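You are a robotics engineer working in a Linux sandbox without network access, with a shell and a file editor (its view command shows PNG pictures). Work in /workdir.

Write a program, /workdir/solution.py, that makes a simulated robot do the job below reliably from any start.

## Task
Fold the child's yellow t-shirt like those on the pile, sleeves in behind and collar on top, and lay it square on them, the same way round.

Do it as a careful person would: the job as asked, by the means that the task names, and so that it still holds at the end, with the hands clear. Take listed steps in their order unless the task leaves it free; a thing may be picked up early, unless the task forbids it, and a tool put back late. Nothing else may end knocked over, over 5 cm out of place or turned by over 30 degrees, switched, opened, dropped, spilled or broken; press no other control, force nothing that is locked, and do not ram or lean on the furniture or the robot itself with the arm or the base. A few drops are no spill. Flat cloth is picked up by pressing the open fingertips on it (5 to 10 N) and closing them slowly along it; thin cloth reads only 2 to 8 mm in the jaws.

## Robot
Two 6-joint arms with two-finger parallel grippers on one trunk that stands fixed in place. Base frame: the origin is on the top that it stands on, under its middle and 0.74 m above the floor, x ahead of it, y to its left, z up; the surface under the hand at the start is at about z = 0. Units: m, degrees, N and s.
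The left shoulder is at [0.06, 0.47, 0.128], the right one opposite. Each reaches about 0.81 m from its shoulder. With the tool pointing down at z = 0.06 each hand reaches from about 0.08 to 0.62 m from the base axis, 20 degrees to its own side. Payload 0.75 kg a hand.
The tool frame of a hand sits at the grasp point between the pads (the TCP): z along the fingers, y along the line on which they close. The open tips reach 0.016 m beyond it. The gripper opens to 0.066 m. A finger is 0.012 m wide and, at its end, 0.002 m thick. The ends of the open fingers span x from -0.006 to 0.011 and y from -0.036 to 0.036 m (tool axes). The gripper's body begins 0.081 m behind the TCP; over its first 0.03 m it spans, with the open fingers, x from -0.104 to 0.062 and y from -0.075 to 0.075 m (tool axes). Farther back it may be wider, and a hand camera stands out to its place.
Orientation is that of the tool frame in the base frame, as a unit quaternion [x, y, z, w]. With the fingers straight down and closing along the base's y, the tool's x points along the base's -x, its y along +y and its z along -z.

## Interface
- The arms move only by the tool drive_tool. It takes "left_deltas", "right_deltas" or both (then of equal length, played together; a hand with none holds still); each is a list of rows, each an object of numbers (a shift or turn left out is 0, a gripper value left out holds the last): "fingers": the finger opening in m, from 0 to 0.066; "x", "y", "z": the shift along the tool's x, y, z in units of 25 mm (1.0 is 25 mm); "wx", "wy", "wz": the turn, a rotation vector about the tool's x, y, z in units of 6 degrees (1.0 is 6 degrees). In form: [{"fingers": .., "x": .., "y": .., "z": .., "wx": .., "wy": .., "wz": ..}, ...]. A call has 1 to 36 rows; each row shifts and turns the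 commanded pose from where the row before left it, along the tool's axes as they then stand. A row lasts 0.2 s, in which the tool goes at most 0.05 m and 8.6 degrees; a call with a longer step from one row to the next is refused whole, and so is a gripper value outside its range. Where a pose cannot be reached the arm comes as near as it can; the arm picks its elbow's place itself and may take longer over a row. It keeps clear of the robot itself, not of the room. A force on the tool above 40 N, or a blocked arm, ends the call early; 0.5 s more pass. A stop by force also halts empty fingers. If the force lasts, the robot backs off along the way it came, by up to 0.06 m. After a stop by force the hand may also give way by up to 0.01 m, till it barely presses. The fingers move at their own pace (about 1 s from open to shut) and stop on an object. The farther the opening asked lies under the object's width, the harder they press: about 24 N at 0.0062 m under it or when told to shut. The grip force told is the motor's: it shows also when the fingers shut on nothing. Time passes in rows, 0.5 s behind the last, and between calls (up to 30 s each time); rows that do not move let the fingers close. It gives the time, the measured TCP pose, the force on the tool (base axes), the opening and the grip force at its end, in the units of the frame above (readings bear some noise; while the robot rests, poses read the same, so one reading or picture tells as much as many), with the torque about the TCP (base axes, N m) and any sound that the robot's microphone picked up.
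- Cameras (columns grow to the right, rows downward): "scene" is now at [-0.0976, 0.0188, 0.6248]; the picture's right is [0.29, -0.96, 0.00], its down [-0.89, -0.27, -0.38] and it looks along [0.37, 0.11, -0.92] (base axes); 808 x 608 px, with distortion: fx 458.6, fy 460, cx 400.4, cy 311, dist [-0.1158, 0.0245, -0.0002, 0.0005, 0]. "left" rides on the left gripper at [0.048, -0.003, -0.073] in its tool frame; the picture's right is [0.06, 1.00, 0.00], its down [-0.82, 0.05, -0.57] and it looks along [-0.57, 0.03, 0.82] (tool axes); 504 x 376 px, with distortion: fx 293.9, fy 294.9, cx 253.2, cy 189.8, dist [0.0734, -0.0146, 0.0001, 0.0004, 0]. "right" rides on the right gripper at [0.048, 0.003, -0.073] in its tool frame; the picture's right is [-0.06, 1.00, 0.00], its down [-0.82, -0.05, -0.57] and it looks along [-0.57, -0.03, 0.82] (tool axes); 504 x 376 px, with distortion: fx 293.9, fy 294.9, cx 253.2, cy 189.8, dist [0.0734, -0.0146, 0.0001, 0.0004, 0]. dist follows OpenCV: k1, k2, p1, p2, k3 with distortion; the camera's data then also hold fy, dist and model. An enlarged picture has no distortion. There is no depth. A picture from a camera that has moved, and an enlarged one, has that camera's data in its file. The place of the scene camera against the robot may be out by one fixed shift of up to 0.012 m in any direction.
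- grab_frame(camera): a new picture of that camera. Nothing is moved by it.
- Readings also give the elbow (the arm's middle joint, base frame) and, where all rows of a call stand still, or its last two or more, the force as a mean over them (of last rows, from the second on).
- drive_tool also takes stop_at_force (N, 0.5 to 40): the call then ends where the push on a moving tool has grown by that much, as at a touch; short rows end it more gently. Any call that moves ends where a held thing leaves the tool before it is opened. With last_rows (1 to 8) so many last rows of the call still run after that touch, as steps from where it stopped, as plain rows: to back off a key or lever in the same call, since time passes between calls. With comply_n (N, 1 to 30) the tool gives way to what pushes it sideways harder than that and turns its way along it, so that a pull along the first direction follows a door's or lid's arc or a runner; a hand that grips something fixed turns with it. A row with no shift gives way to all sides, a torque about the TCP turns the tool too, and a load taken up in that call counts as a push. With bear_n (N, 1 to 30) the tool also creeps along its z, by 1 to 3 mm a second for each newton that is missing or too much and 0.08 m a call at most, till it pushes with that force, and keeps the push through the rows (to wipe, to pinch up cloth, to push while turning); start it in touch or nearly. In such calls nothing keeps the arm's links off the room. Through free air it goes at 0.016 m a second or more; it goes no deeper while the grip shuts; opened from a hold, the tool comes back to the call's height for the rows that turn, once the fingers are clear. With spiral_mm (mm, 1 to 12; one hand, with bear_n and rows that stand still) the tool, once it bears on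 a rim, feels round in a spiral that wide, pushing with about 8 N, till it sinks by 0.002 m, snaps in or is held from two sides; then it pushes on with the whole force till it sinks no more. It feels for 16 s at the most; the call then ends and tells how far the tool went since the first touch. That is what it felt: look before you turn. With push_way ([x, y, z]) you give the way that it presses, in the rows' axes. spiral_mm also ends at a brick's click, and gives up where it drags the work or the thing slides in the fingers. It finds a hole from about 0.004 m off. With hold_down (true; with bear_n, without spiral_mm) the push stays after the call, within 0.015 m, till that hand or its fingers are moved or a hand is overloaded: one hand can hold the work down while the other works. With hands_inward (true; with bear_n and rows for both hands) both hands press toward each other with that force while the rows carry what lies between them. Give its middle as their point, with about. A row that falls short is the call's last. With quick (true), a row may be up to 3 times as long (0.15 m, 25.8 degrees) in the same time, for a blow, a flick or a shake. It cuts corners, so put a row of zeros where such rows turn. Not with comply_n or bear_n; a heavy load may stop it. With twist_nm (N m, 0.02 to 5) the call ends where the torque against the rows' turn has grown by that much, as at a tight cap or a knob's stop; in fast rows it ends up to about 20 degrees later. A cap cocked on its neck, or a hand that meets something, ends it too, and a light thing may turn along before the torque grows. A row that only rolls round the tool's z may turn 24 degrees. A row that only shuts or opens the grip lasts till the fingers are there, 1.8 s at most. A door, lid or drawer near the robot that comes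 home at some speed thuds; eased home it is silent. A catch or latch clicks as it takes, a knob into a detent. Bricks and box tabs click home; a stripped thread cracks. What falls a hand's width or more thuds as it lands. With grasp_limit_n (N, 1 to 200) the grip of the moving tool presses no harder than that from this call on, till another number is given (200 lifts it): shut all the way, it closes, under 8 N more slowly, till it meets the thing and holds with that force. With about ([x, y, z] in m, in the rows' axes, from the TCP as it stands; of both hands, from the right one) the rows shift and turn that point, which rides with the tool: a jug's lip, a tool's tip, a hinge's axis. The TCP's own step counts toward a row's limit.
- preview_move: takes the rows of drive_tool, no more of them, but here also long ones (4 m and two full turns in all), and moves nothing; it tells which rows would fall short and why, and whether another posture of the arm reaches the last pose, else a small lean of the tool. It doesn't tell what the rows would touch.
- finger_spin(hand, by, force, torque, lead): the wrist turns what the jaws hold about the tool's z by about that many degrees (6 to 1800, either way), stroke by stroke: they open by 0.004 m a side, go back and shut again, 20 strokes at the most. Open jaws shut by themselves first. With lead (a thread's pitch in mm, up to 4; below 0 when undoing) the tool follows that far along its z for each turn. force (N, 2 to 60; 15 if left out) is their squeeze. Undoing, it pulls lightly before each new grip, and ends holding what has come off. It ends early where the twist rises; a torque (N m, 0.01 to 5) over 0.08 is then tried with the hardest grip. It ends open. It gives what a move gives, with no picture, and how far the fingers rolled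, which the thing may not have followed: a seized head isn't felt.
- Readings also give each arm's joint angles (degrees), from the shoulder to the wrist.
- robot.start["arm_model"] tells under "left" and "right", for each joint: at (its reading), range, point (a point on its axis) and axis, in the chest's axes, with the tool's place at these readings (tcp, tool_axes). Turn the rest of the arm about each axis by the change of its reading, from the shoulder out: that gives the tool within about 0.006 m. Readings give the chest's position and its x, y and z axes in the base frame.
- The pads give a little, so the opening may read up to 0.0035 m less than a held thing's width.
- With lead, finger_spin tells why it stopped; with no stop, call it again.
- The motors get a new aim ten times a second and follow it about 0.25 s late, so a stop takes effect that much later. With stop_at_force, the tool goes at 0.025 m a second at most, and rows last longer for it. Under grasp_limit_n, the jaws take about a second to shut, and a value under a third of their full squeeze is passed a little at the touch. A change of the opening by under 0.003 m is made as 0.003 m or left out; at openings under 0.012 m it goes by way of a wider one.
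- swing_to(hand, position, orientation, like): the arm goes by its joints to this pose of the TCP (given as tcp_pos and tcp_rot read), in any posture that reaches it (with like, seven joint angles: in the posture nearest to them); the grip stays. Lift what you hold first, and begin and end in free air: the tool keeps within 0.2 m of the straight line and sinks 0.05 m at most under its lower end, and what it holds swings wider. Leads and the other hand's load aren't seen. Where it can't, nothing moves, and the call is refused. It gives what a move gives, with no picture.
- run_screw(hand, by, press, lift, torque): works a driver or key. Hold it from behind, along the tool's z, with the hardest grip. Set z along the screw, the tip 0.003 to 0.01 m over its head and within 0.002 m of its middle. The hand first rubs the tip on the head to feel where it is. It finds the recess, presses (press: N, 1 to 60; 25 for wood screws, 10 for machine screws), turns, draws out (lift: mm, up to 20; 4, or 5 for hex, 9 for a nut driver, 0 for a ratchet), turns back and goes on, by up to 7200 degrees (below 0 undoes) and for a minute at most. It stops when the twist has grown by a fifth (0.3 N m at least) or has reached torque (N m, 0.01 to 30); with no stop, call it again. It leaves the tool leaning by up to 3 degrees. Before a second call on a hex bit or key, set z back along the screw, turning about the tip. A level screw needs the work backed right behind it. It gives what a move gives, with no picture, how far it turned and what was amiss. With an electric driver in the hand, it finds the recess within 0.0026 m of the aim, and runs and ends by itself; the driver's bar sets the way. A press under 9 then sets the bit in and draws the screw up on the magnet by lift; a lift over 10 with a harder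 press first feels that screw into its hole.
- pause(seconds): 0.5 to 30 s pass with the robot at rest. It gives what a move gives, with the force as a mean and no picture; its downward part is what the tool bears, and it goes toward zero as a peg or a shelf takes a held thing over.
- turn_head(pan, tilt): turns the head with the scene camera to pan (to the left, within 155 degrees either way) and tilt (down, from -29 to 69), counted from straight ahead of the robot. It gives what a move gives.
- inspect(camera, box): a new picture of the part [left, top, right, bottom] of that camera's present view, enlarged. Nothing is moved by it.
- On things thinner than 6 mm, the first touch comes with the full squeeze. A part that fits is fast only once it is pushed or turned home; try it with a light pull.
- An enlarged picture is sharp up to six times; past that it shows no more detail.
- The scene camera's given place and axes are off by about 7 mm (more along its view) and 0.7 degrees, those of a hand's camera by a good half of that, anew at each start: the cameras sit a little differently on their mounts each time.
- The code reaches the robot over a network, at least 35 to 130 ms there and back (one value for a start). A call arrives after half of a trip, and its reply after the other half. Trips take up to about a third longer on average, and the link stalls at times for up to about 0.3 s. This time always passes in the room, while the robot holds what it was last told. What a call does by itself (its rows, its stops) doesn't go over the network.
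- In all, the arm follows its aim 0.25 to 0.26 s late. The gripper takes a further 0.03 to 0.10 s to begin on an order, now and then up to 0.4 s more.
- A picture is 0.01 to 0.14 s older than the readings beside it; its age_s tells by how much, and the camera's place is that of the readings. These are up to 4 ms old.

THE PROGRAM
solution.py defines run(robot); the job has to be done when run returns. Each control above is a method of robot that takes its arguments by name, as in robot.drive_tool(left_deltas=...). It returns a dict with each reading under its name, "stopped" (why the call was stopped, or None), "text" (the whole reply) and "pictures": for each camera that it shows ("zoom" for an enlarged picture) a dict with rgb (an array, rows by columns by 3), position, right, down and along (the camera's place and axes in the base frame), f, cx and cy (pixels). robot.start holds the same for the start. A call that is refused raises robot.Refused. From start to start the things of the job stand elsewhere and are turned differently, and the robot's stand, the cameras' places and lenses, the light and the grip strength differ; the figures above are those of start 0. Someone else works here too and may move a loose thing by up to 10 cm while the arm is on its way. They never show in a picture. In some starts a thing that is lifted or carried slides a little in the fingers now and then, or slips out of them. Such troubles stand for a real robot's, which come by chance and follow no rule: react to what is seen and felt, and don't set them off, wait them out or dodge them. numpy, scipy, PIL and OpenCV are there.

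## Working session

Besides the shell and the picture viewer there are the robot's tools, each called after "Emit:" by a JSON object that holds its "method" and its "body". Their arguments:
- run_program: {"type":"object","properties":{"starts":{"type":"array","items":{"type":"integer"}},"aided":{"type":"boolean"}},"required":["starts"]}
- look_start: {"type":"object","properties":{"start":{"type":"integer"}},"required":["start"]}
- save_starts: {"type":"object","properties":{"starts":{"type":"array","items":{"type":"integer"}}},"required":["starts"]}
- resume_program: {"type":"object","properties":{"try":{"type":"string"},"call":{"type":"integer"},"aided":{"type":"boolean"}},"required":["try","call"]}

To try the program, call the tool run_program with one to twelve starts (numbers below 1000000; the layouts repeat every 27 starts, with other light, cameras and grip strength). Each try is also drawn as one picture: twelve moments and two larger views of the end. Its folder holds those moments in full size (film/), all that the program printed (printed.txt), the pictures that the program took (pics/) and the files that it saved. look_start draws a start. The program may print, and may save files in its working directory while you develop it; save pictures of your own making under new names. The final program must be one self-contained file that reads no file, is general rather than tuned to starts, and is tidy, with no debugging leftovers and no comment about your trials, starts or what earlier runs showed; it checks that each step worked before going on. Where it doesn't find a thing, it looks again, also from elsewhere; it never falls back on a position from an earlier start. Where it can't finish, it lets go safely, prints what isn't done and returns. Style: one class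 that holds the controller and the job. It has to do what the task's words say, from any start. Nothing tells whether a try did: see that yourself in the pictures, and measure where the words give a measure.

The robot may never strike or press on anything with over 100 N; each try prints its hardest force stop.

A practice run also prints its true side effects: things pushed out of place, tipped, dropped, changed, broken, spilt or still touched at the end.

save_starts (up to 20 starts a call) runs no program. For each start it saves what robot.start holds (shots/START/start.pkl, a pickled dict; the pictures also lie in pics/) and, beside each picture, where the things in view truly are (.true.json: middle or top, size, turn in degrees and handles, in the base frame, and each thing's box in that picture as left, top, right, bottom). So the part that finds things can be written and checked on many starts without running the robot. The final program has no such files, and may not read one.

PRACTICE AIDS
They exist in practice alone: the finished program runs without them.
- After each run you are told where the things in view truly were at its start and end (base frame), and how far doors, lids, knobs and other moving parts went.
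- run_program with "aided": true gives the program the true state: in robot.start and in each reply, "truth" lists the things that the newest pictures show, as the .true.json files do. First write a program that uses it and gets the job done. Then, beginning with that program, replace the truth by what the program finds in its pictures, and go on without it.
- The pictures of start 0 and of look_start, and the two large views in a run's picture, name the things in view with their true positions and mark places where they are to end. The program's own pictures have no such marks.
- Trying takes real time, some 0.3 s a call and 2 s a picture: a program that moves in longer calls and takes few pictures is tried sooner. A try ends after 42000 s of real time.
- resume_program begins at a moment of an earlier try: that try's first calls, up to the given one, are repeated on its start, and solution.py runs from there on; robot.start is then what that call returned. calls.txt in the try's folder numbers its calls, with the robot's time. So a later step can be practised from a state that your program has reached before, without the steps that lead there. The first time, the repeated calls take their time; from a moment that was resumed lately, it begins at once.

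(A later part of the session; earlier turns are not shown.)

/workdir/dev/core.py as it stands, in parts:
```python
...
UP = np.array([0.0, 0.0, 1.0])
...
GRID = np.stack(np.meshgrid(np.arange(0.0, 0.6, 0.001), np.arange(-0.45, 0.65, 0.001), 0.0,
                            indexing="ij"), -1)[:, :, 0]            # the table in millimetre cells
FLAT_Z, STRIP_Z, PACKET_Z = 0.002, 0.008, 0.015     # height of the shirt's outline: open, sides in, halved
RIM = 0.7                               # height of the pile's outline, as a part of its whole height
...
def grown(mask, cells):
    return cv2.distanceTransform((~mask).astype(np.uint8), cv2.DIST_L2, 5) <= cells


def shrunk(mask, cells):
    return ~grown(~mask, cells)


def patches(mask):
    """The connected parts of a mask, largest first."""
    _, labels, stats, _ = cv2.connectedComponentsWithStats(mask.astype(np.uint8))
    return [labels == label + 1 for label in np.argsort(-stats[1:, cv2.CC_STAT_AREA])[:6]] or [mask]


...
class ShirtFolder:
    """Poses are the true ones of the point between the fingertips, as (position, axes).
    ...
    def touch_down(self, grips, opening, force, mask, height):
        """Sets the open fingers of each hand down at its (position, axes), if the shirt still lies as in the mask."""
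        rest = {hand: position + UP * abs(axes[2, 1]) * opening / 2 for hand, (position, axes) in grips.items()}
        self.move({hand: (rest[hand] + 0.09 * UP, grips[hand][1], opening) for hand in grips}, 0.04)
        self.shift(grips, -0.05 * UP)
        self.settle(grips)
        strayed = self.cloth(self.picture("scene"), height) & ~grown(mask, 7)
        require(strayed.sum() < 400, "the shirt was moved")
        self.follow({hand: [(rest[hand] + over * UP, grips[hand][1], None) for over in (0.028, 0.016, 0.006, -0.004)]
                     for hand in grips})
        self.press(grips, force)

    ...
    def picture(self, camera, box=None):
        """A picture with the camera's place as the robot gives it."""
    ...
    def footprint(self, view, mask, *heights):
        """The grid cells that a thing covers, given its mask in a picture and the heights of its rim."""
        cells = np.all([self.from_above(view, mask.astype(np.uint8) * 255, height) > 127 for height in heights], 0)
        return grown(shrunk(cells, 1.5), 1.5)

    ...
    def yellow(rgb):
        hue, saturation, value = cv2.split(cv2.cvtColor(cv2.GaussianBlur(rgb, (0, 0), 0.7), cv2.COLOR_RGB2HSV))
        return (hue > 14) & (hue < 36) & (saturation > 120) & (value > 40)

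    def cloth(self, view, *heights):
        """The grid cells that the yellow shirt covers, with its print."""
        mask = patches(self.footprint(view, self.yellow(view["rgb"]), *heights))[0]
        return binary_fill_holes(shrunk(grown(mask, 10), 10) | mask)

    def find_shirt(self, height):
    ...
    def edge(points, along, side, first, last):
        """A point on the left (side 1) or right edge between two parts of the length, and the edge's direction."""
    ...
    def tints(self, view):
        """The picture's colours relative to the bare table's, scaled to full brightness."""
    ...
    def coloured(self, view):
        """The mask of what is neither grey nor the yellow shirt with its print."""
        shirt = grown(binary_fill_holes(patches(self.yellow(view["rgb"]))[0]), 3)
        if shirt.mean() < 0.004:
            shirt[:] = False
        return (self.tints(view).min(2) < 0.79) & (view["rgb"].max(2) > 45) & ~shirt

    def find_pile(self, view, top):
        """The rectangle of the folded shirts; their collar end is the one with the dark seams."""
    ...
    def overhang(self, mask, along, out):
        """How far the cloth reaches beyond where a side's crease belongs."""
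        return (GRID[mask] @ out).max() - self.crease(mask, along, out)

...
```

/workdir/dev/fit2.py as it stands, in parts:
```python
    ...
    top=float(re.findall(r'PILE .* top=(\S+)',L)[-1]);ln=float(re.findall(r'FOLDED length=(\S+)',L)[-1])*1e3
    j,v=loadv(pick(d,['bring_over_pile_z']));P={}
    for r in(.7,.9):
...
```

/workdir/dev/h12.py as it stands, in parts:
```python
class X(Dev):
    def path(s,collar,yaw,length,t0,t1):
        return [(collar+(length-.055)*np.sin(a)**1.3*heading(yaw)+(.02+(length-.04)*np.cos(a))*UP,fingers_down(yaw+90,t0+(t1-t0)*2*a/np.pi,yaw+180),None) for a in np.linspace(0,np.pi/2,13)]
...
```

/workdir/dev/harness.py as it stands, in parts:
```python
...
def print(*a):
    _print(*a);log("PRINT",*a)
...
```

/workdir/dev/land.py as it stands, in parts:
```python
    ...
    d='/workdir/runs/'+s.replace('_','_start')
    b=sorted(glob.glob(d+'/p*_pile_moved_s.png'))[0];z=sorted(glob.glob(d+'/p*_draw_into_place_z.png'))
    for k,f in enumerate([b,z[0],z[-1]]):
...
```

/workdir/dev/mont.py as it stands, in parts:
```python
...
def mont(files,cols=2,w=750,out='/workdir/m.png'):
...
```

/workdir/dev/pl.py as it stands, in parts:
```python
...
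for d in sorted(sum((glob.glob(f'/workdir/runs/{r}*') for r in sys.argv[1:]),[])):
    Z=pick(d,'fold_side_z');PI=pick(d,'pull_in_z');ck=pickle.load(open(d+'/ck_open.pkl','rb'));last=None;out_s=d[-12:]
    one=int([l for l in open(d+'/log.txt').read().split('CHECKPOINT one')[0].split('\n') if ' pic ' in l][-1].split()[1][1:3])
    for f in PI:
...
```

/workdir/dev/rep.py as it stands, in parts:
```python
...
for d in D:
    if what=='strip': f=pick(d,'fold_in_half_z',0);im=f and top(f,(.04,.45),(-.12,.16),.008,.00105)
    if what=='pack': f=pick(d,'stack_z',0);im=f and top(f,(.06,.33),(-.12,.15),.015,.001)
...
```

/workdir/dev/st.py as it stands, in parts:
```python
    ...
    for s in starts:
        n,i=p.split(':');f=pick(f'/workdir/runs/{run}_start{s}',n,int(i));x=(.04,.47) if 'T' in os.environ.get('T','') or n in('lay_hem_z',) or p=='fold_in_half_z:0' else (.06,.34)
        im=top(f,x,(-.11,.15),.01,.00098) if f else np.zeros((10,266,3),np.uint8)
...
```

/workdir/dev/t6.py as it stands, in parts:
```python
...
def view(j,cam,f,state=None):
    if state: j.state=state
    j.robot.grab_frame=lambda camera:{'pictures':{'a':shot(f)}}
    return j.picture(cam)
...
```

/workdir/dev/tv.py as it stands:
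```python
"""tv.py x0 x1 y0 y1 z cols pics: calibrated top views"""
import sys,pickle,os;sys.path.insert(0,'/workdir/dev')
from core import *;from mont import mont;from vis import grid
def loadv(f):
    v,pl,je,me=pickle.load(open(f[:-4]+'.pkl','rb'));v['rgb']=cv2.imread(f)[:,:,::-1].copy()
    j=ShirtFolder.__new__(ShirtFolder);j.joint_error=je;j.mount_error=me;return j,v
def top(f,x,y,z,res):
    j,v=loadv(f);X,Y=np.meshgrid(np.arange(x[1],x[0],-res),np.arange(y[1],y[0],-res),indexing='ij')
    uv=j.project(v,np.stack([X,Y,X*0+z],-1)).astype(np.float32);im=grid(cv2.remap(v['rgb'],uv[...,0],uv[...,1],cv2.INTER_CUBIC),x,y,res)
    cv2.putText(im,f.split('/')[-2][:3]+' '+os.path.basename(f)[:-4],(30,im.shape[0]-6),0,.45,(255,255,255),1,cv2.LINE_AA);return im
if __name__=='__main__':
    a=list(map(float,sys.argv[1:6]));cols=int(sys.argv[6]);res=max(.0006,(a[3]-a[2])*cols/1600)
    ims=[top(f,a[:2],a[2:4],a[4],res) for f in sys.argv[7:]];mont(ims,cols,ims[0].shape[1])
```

View /workdir/m_un.png

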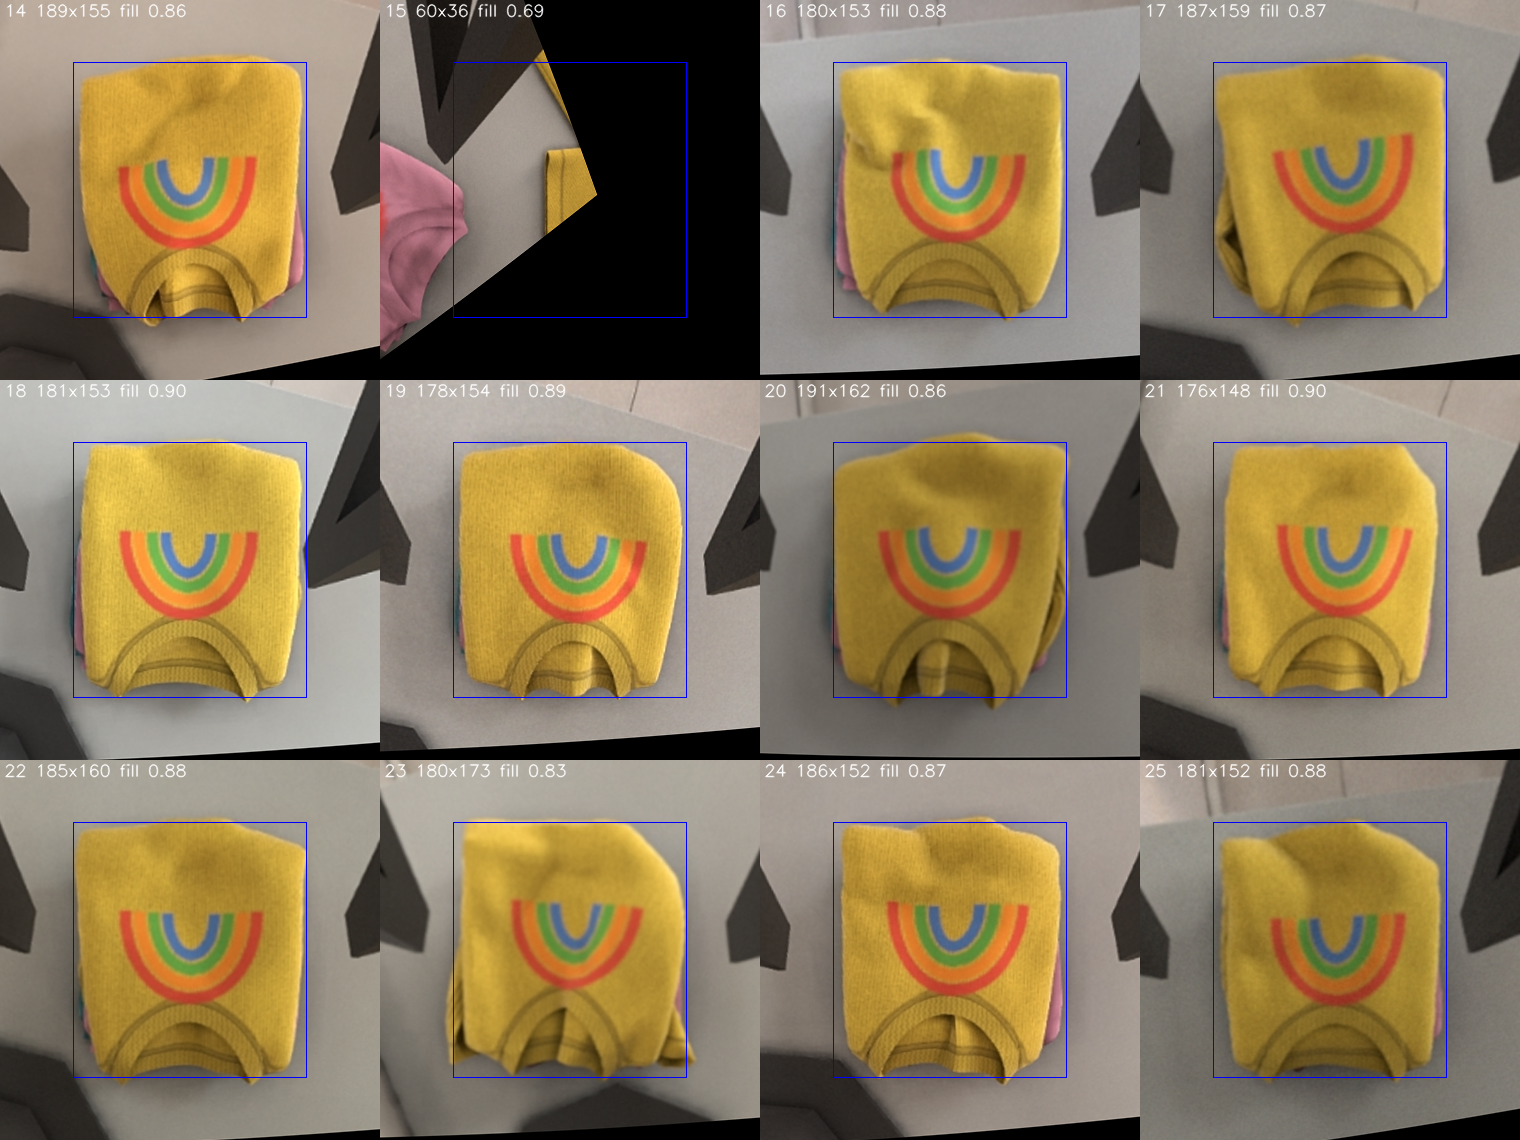

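```bash
cd /workdir/dev; cat > d15.py <<'E'
import sys,json
from core import *;from mont import mont
def load(f):
    s=json.load(open(f[:-4]+'.json'));rgb=cv2.imread(f)[:,:,::-1].copy()
    lens=np.array([[s["f"],0,s["cx"]],[0,s.get("fy",s["f"]),s["cy"]],[0,0,1]]);ax=Rotation.from_matrix(np.transpose([s["right"],s["down"],s["along"]])).as_matrix()
    return dict(camera='scene',rgb=rgb,lens=lens,dist=np.array(s.get('dist',np.zeros(5)),float),given=(np.array(s['position']),ax),hinges=None)
j=ShirtFolder.__new__(ShirtFolder);j.mount_error=dict(scene=np.zeros(6));d='/workdir/runs/052_start15/pics/';ims=[]
if __name__=='__main__':
  for a,b in(('136_zoom','140_scene'),('145_zoom','148_scene'),('153_zoom','158_scene')):
    A,B=load(d+a+'.png'),load(d+b+'.png');m=j.cloth(A,PACKET_Z);n=j.cloth(B,PACKET_Z);print(m.sum(),n.sum(),(n&~grown(m,7)).sum())
  ims=[A['rgb'][:,:,::-1],B['rgb'][:,:,::-1],(np.dstack([m,n,n&~grown(m,7)])*255).astype(np.uint8)[::-1,::-1]]
  mont([np.ascontiguousarray(i) for i in ims],3,560)
E
python3 d15.py
```

```text
24876 26591 1182
24875 26468 1175
24860 26638 1182
```

View /workdir/m.png

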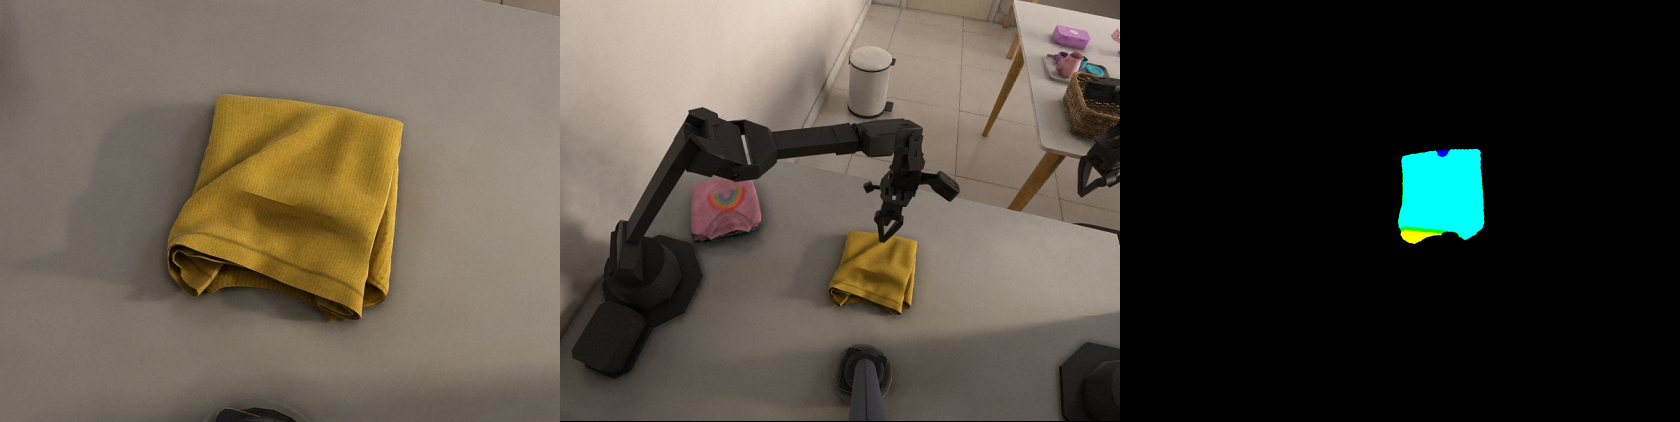

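```bash
cd /workdir/dev; python3 - <<'E'
s=open('core.py').read()
def rep(a,b):
    global s
    assert s.count(a)==1,a
    s=s.replace(a,b)
rep('''        """The grid cells that the yellow shirt covers, with its print."""
        mask = patches(self.footprint(view, self.yellow(view["rgb"]), *heights))[0]
        return binary_fill_holes(shrunk(grown(mask, 10), 10) | mask)
''','''        """The grid cells that the yellow shirt covers, with its print and the dark gaps between its layers."""
        mask = patches(bridged(self.footprint(view, self.yellow(view["rgb"]), *heights), 5))[0]
        return binary_fill_holes(bridged(mask, 10))
''')
rep('''def patches(mask):''','''def bridged(mask, cells):
    return shrunk(grown(mask, cells), cells) | mask


def patches(mask):''')
rep('''        strayed = self.cloth(self.picture("scene"), height) & ~grown(mask, 7)
''','''        strayed = self.cloth(self.picture("scene"), height) & ~grown(mask | self.cloth(self.overview, height), 7)
''')
open('core.py','w').write(s)
E
python3 d15.py; cat > marg.py <<'E'
import sys,glob,core_052 as old
from tv import *
from multiprocessing import Pool
num=lambda f:int(os.path.basename(f)[1:].split('_')[0])
def one(d):
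    cv2.setNumThreads(1);L=open(d+'/log.txt').read();o=[]
    if 'BACKOUT' in L or not os.path.exists(d+'/ck_open.pkl'): return o
    ck=pickle.load(open(d+'/ck_open.pkl','rb'));F=sorted(glob.glob(d+'/p[0-9]*.png'),key=num);t=d.split('/')[-1];nside=0
    for f in F:
        n=os.path.basename(f)[:-4].split('_',1)[1];j,v=loadv(f);j.pile=ck['pile'];j.shirt=ck['shirt'];tag=t+'/'+os.path.basename(f)
        if n in('fold_side_s','fold_in_half_s','stack_s'): ov=v
        if n in('fold_side_z','fold_in_half_z','stack_z','pull_in_z','lay_hem_z','draw_into_place_z'):
            h={'fold_side_z':FLAT_Z,'stack_z':PACKET_Z,'draw_into_place_z':.05}.get(n,STRIP_Z);m=j.cloth(v,h);o.append(('change',(m^old.ShirtFolder.cloth(j,v,h)).sum(),tag))
        if n=='fold_side_z':
            if nside%2==0:
                A=ck['shirt']['along'];along=max((j.edge(GRID[m],A,s,.55,.92)[1] for s in(1,-1)),key=A.dot);out=(1 if nside==0 else -1)*np.cross(UP,along)
            o.append(('over%d'%(nside%2),j.overhang(m,along,out)*1e3,tag));nside+=1
        if n=='pull_in_z': o.append(('overp',j.overhang(m,along,out)*1e3,tag))
        if n in('fold_side_z','pull_in_z'):
            P=GRID[m];u=P@along;w=P@out;c=w[u<u.min()+.01];mid=(c.min()+c.max())/2;o.append(('tipdiff',abs(u[w>mid].min()-u[w<mid].min())*1e3,tag));o.append(('cw',np.ptp(c)*1e3,tag))
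        if n=='touch_down_s': o.append(('stray',(j.cloth(v,h)&~grown(m|j.cloth(ov,h),7)).sum(),tag))
        if n=='bring_over_pile_z': pile=j.find_pile(v,j.pile['top'])
        if n=='pile_moved_s':
            seen=j.footprint(v,j.coloured(v)&(np.linalg.norm(j.tints(v)-pile['tint'],axis=2)<.12),RIM*pile['top'])
            o.append(('pmoved',(shrunk(seen,3)&grown(pile['mask'],100)&~grown(pile['mask'],8)).sum(),tag))
    return o
D=sorted(sum((glob.glob(f'/workdir/runs/{r}_*') for r in sys.argv[1:]),[]))
with Pool(2) as p: R=sum(p.map(one,D),[])
for k in sorted({r[0] for r in R}):
    X=sorted((float(r[1]),r[2]) for r in R if r[0]==k);print(k,len(X),'min %.0f med %.0f'%(X[0][0],X[len(X)//2][0]),[(round(a),b) for a,b in X[-4:]])
E
timeout 570 python3 marg.py 024 025 044 048 049 051
```

```text
26850 26595 0
26845 26472 0
26884 26640 0multiprocessing.pool.RemoteTraceback: 
"""
Traceback (most recent call last):
  File "/workdir/dev/marg.py", line 8, in one
    ck=pickle.load(open(d+'/ck_open.pkl','rb'));F=sorted(glob.glob(d+'/p[0-9]*.png'),key=num);t=d.split('/')[-1];nside=0
AttributeError: Can't get attribute 'Refused' on <module '__main__' from '/workdir/dev/marg.py'>
"""

The above exception was the direct cause of the following exception:

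Traceback (most recent call last):
  File "/workdir/dev/marg.py", line 28, in <module>
    with Pool(2) as p: R=sum(p.map(one,D),[])
                             ~~~~~^^^^^^^
AttributeError: Can't get attribute 'Refused' on <module '__main__' from '/workdir/dev/marg.py'>
```

```bash
cd /workdir/dev; sed -i 's/^num=lambda/class Refused(Exception): pass\nnum=lambda/' marg.py; timeout 570 python3 marg.py 024 025 044 048 049 051 2>&1 | tail -20
```

```text
change 966 min 0 med 4 [(291, '044_start462/p35_pull_in_z.png'), (338, '049_start550/p53_draw_into_place_z.png'), (571, '024_start301/p49_draw_into_place_z.png'), (609, '049_start543/p43_fold_in_half_z.png')]
cw 517 min 110 med 114 [(119, '049_start541/p37_pull_in_z.png'), (120, '024_start244/p25_fold_side_z.png'), (120, '025_start325/p38_fold_side_z.png'), (121, '024_start298/p25_fold_side_z.png')]
over0 122 min 135 med 139 [(141, '025_start359/p25_fold_side_z.png'), (141, '049_start543/p25_fold_side_z.png'), (142, '044_start432/p25_fold_side_z.png'), (142, '024_start275/p25_fold_side_z.png')]
over1 122 min -4 med 5 [(13, '025_start379/p30_fold_side_z.png'), (13, '051_start598/p36_fold_side_z.png'), (14, '024_start310/p35_fold_side_z.png'), (17, '024_start298/p30_fold_side_z.png')]
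overp 273 min -4 med 6 [(19, '048_start488/p27_pull_in_z.png'), (19, '025_start332/p27_pull_in_z.png'), (20, '024_start298/p27_pull_in_z.png'), (21, '051_start602/p27_pull_in_z.png')]
pmoved 122 min 0 med 0 [(0, '051_start602/p54_pile_moved_s.png'), (0, '051_start603/p50_pile_moved_s.png'), (0, '051_start603/p55_pile_moved_s.png'), (2, '048_start518/p54_pile_moved_s.png')]
stray 244 min 0 med 0 [(0, '051_start603/p41_touch_down_s.png'), (0, '051_start603/p47_touch_down_s.png'), (19, '049_start553/p40_touch_down_s.png'), (99, '025_start359/p41_touch_down_s.png')]
tipdiff 517 min 0 med 2 [(5, '044_start437/p31_fold_side_z.png'), (5, '024_start253/p31_fold_side_z.png'), (5, '024_start301/p31_fold_side_z.png'), (5, '044_start437/p33_fold_side_z.png')]
```

```bash
cd /workdir; ls runs/052_start23/pics/*.png | tail -16 | xargs -n1 basename | tr '\n' ' '; python3 - <<'E'
import glob,cv2,sys,numpy as np
sys.path.insert(0,'dev');from mont import mont
ims=[]
for s in (23,20,17):
    F=sorted(glob.glob(f'runs/052_start{s}/pics/*.png'));S=[f for f in F if 'scene' in f]
    pm=S[-2];i=F.index(pm)
    ims+=[cv2.resize(cv2.imread(F[i-4]),(400,300),interpolation=cv2.INTER_AREA),cv2.imread(S[-3])[130:430,230:630],cv2.imread(pm)[150:450,0:400],cv2.resize(cv2.imread(F[i+1]),(400,300),interpolation=cv2.INTER_AREA)]
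mont(ims,4,400)
E
```

```text
116_zoom.png 121_scene.png 125_zoom.png 133_scene.png 134_zoom.png 135_scene.png 136_zoom.png 140_scene.png 147_scene.png 148_zoom.png 151_scene.png 153_zoom.png 155_zoom.png 157_zoom.png 163_scene.png 165_left.png 
```

View /workdir/m.png

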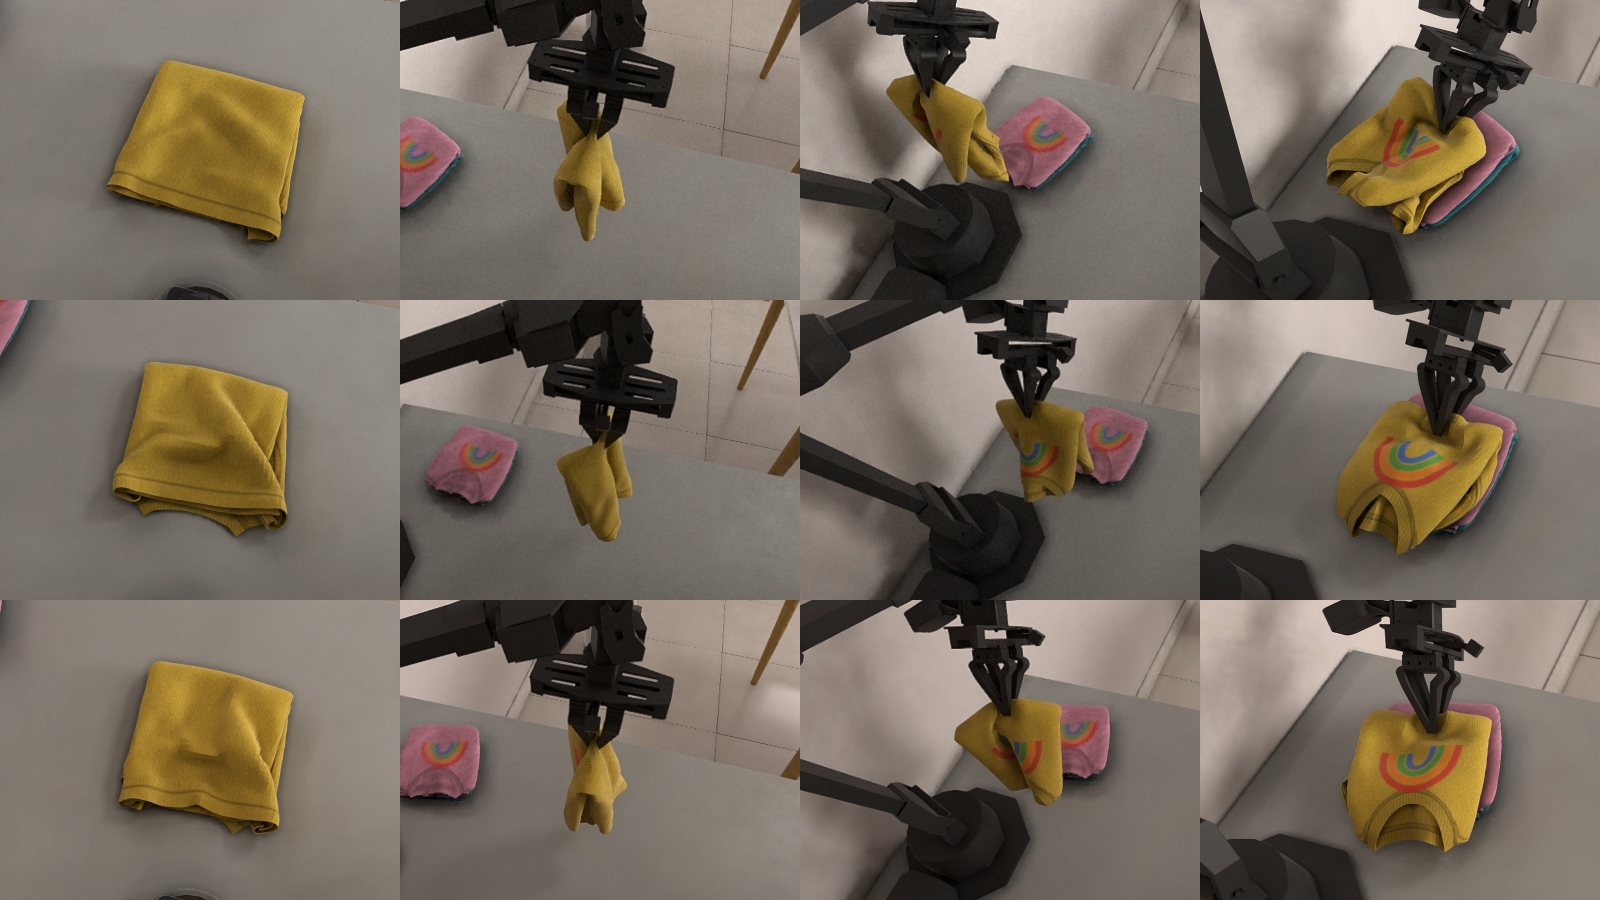

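```bash
cd /workdir && ls && ls dev && diff dev/core.py solution.py; wc -l dev/core.py
```

```text
c.png
dev
m.png
m_end.png
m_over.png
m_pack.png
m_pic.png
m_strip.png
m_un.png
pics
runs
shots
solution.py
start0
a1.py
a2.py
a3.py
asym.py
asym2.py
base.py
bord.py
cal.py
cm.py
core.py
core_016.py
core_017.py
core_018.py
core_022.py
core_023.py
core_024.py
core_025.py
core_026.py
core_044.py
core_050.py
core_052.py
core_old.py
crop.py
d15.py
e2.py
e3.py
e4.py
e5.py
e6.py
e7.py
e8.py
edit1.py
elb.py
elb2.py
f1.py
f2.py
f3.py
fit2.pkl
fit2.py
fit3.py
g1.py
h1.py
h10.py
h11.py
h12.py
h13.py
h14.py
h15.py
h16.py
h2.py
h3.py
h4.py
h5.py
h6.py
h7.py
h8.py
h9.py
hang.py
harness.py
hb.py
hg2.py
job.txt
k3.py
kin.py
land.py
lib.py
marg.py
mk.py
mk.sh
mont.py
perr.py
pl.py
q.py
r1.py
r2.py
r3.py
r4.py
reg.py
rep.py
see.sh
side.py
sl.py
st.py
t1.py
t10.py
t11.py
t12.py
t2.py
t3.py
t4.py
t5.py
t6.py
t7.py
t8.py
t9.py
tab.py
tv.py
un.py
vis.py
wid.npy
wid.py
70,73d69
< def bridged(mask, cells):
<     return shrunk(grown(mask, cells), cells) | mask
< 
< 
290c286
<         strayed = self.cloth(self.picture("scene"), height) & ~grown(mask | self.cloth(self.overview, height), 7)
---
>         strayed = self.cloth(self.picture("scene"), height) & ~grown(mask, 7)
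422,424c418,420
<         """The grid cells that the yellow shirt covers, with its print and the dark gaps between its layers."""
<         mask = patches(bridged(self.footprint(view, self.yellow(view["rgb"]), *heights), 5))[0]
<         return binary_fill_holes(bridged(mask, 10))
---
>         """The grid cells that the yellow shirt covers, with its print."""
>         mask = patches(self.footprint(view, self.yellow(view["rgb"]), *heights))[0]
>         return binary_fill_holes(shrunk(grown(mask, 10), 10) | mask)
885 dev/core.py
```

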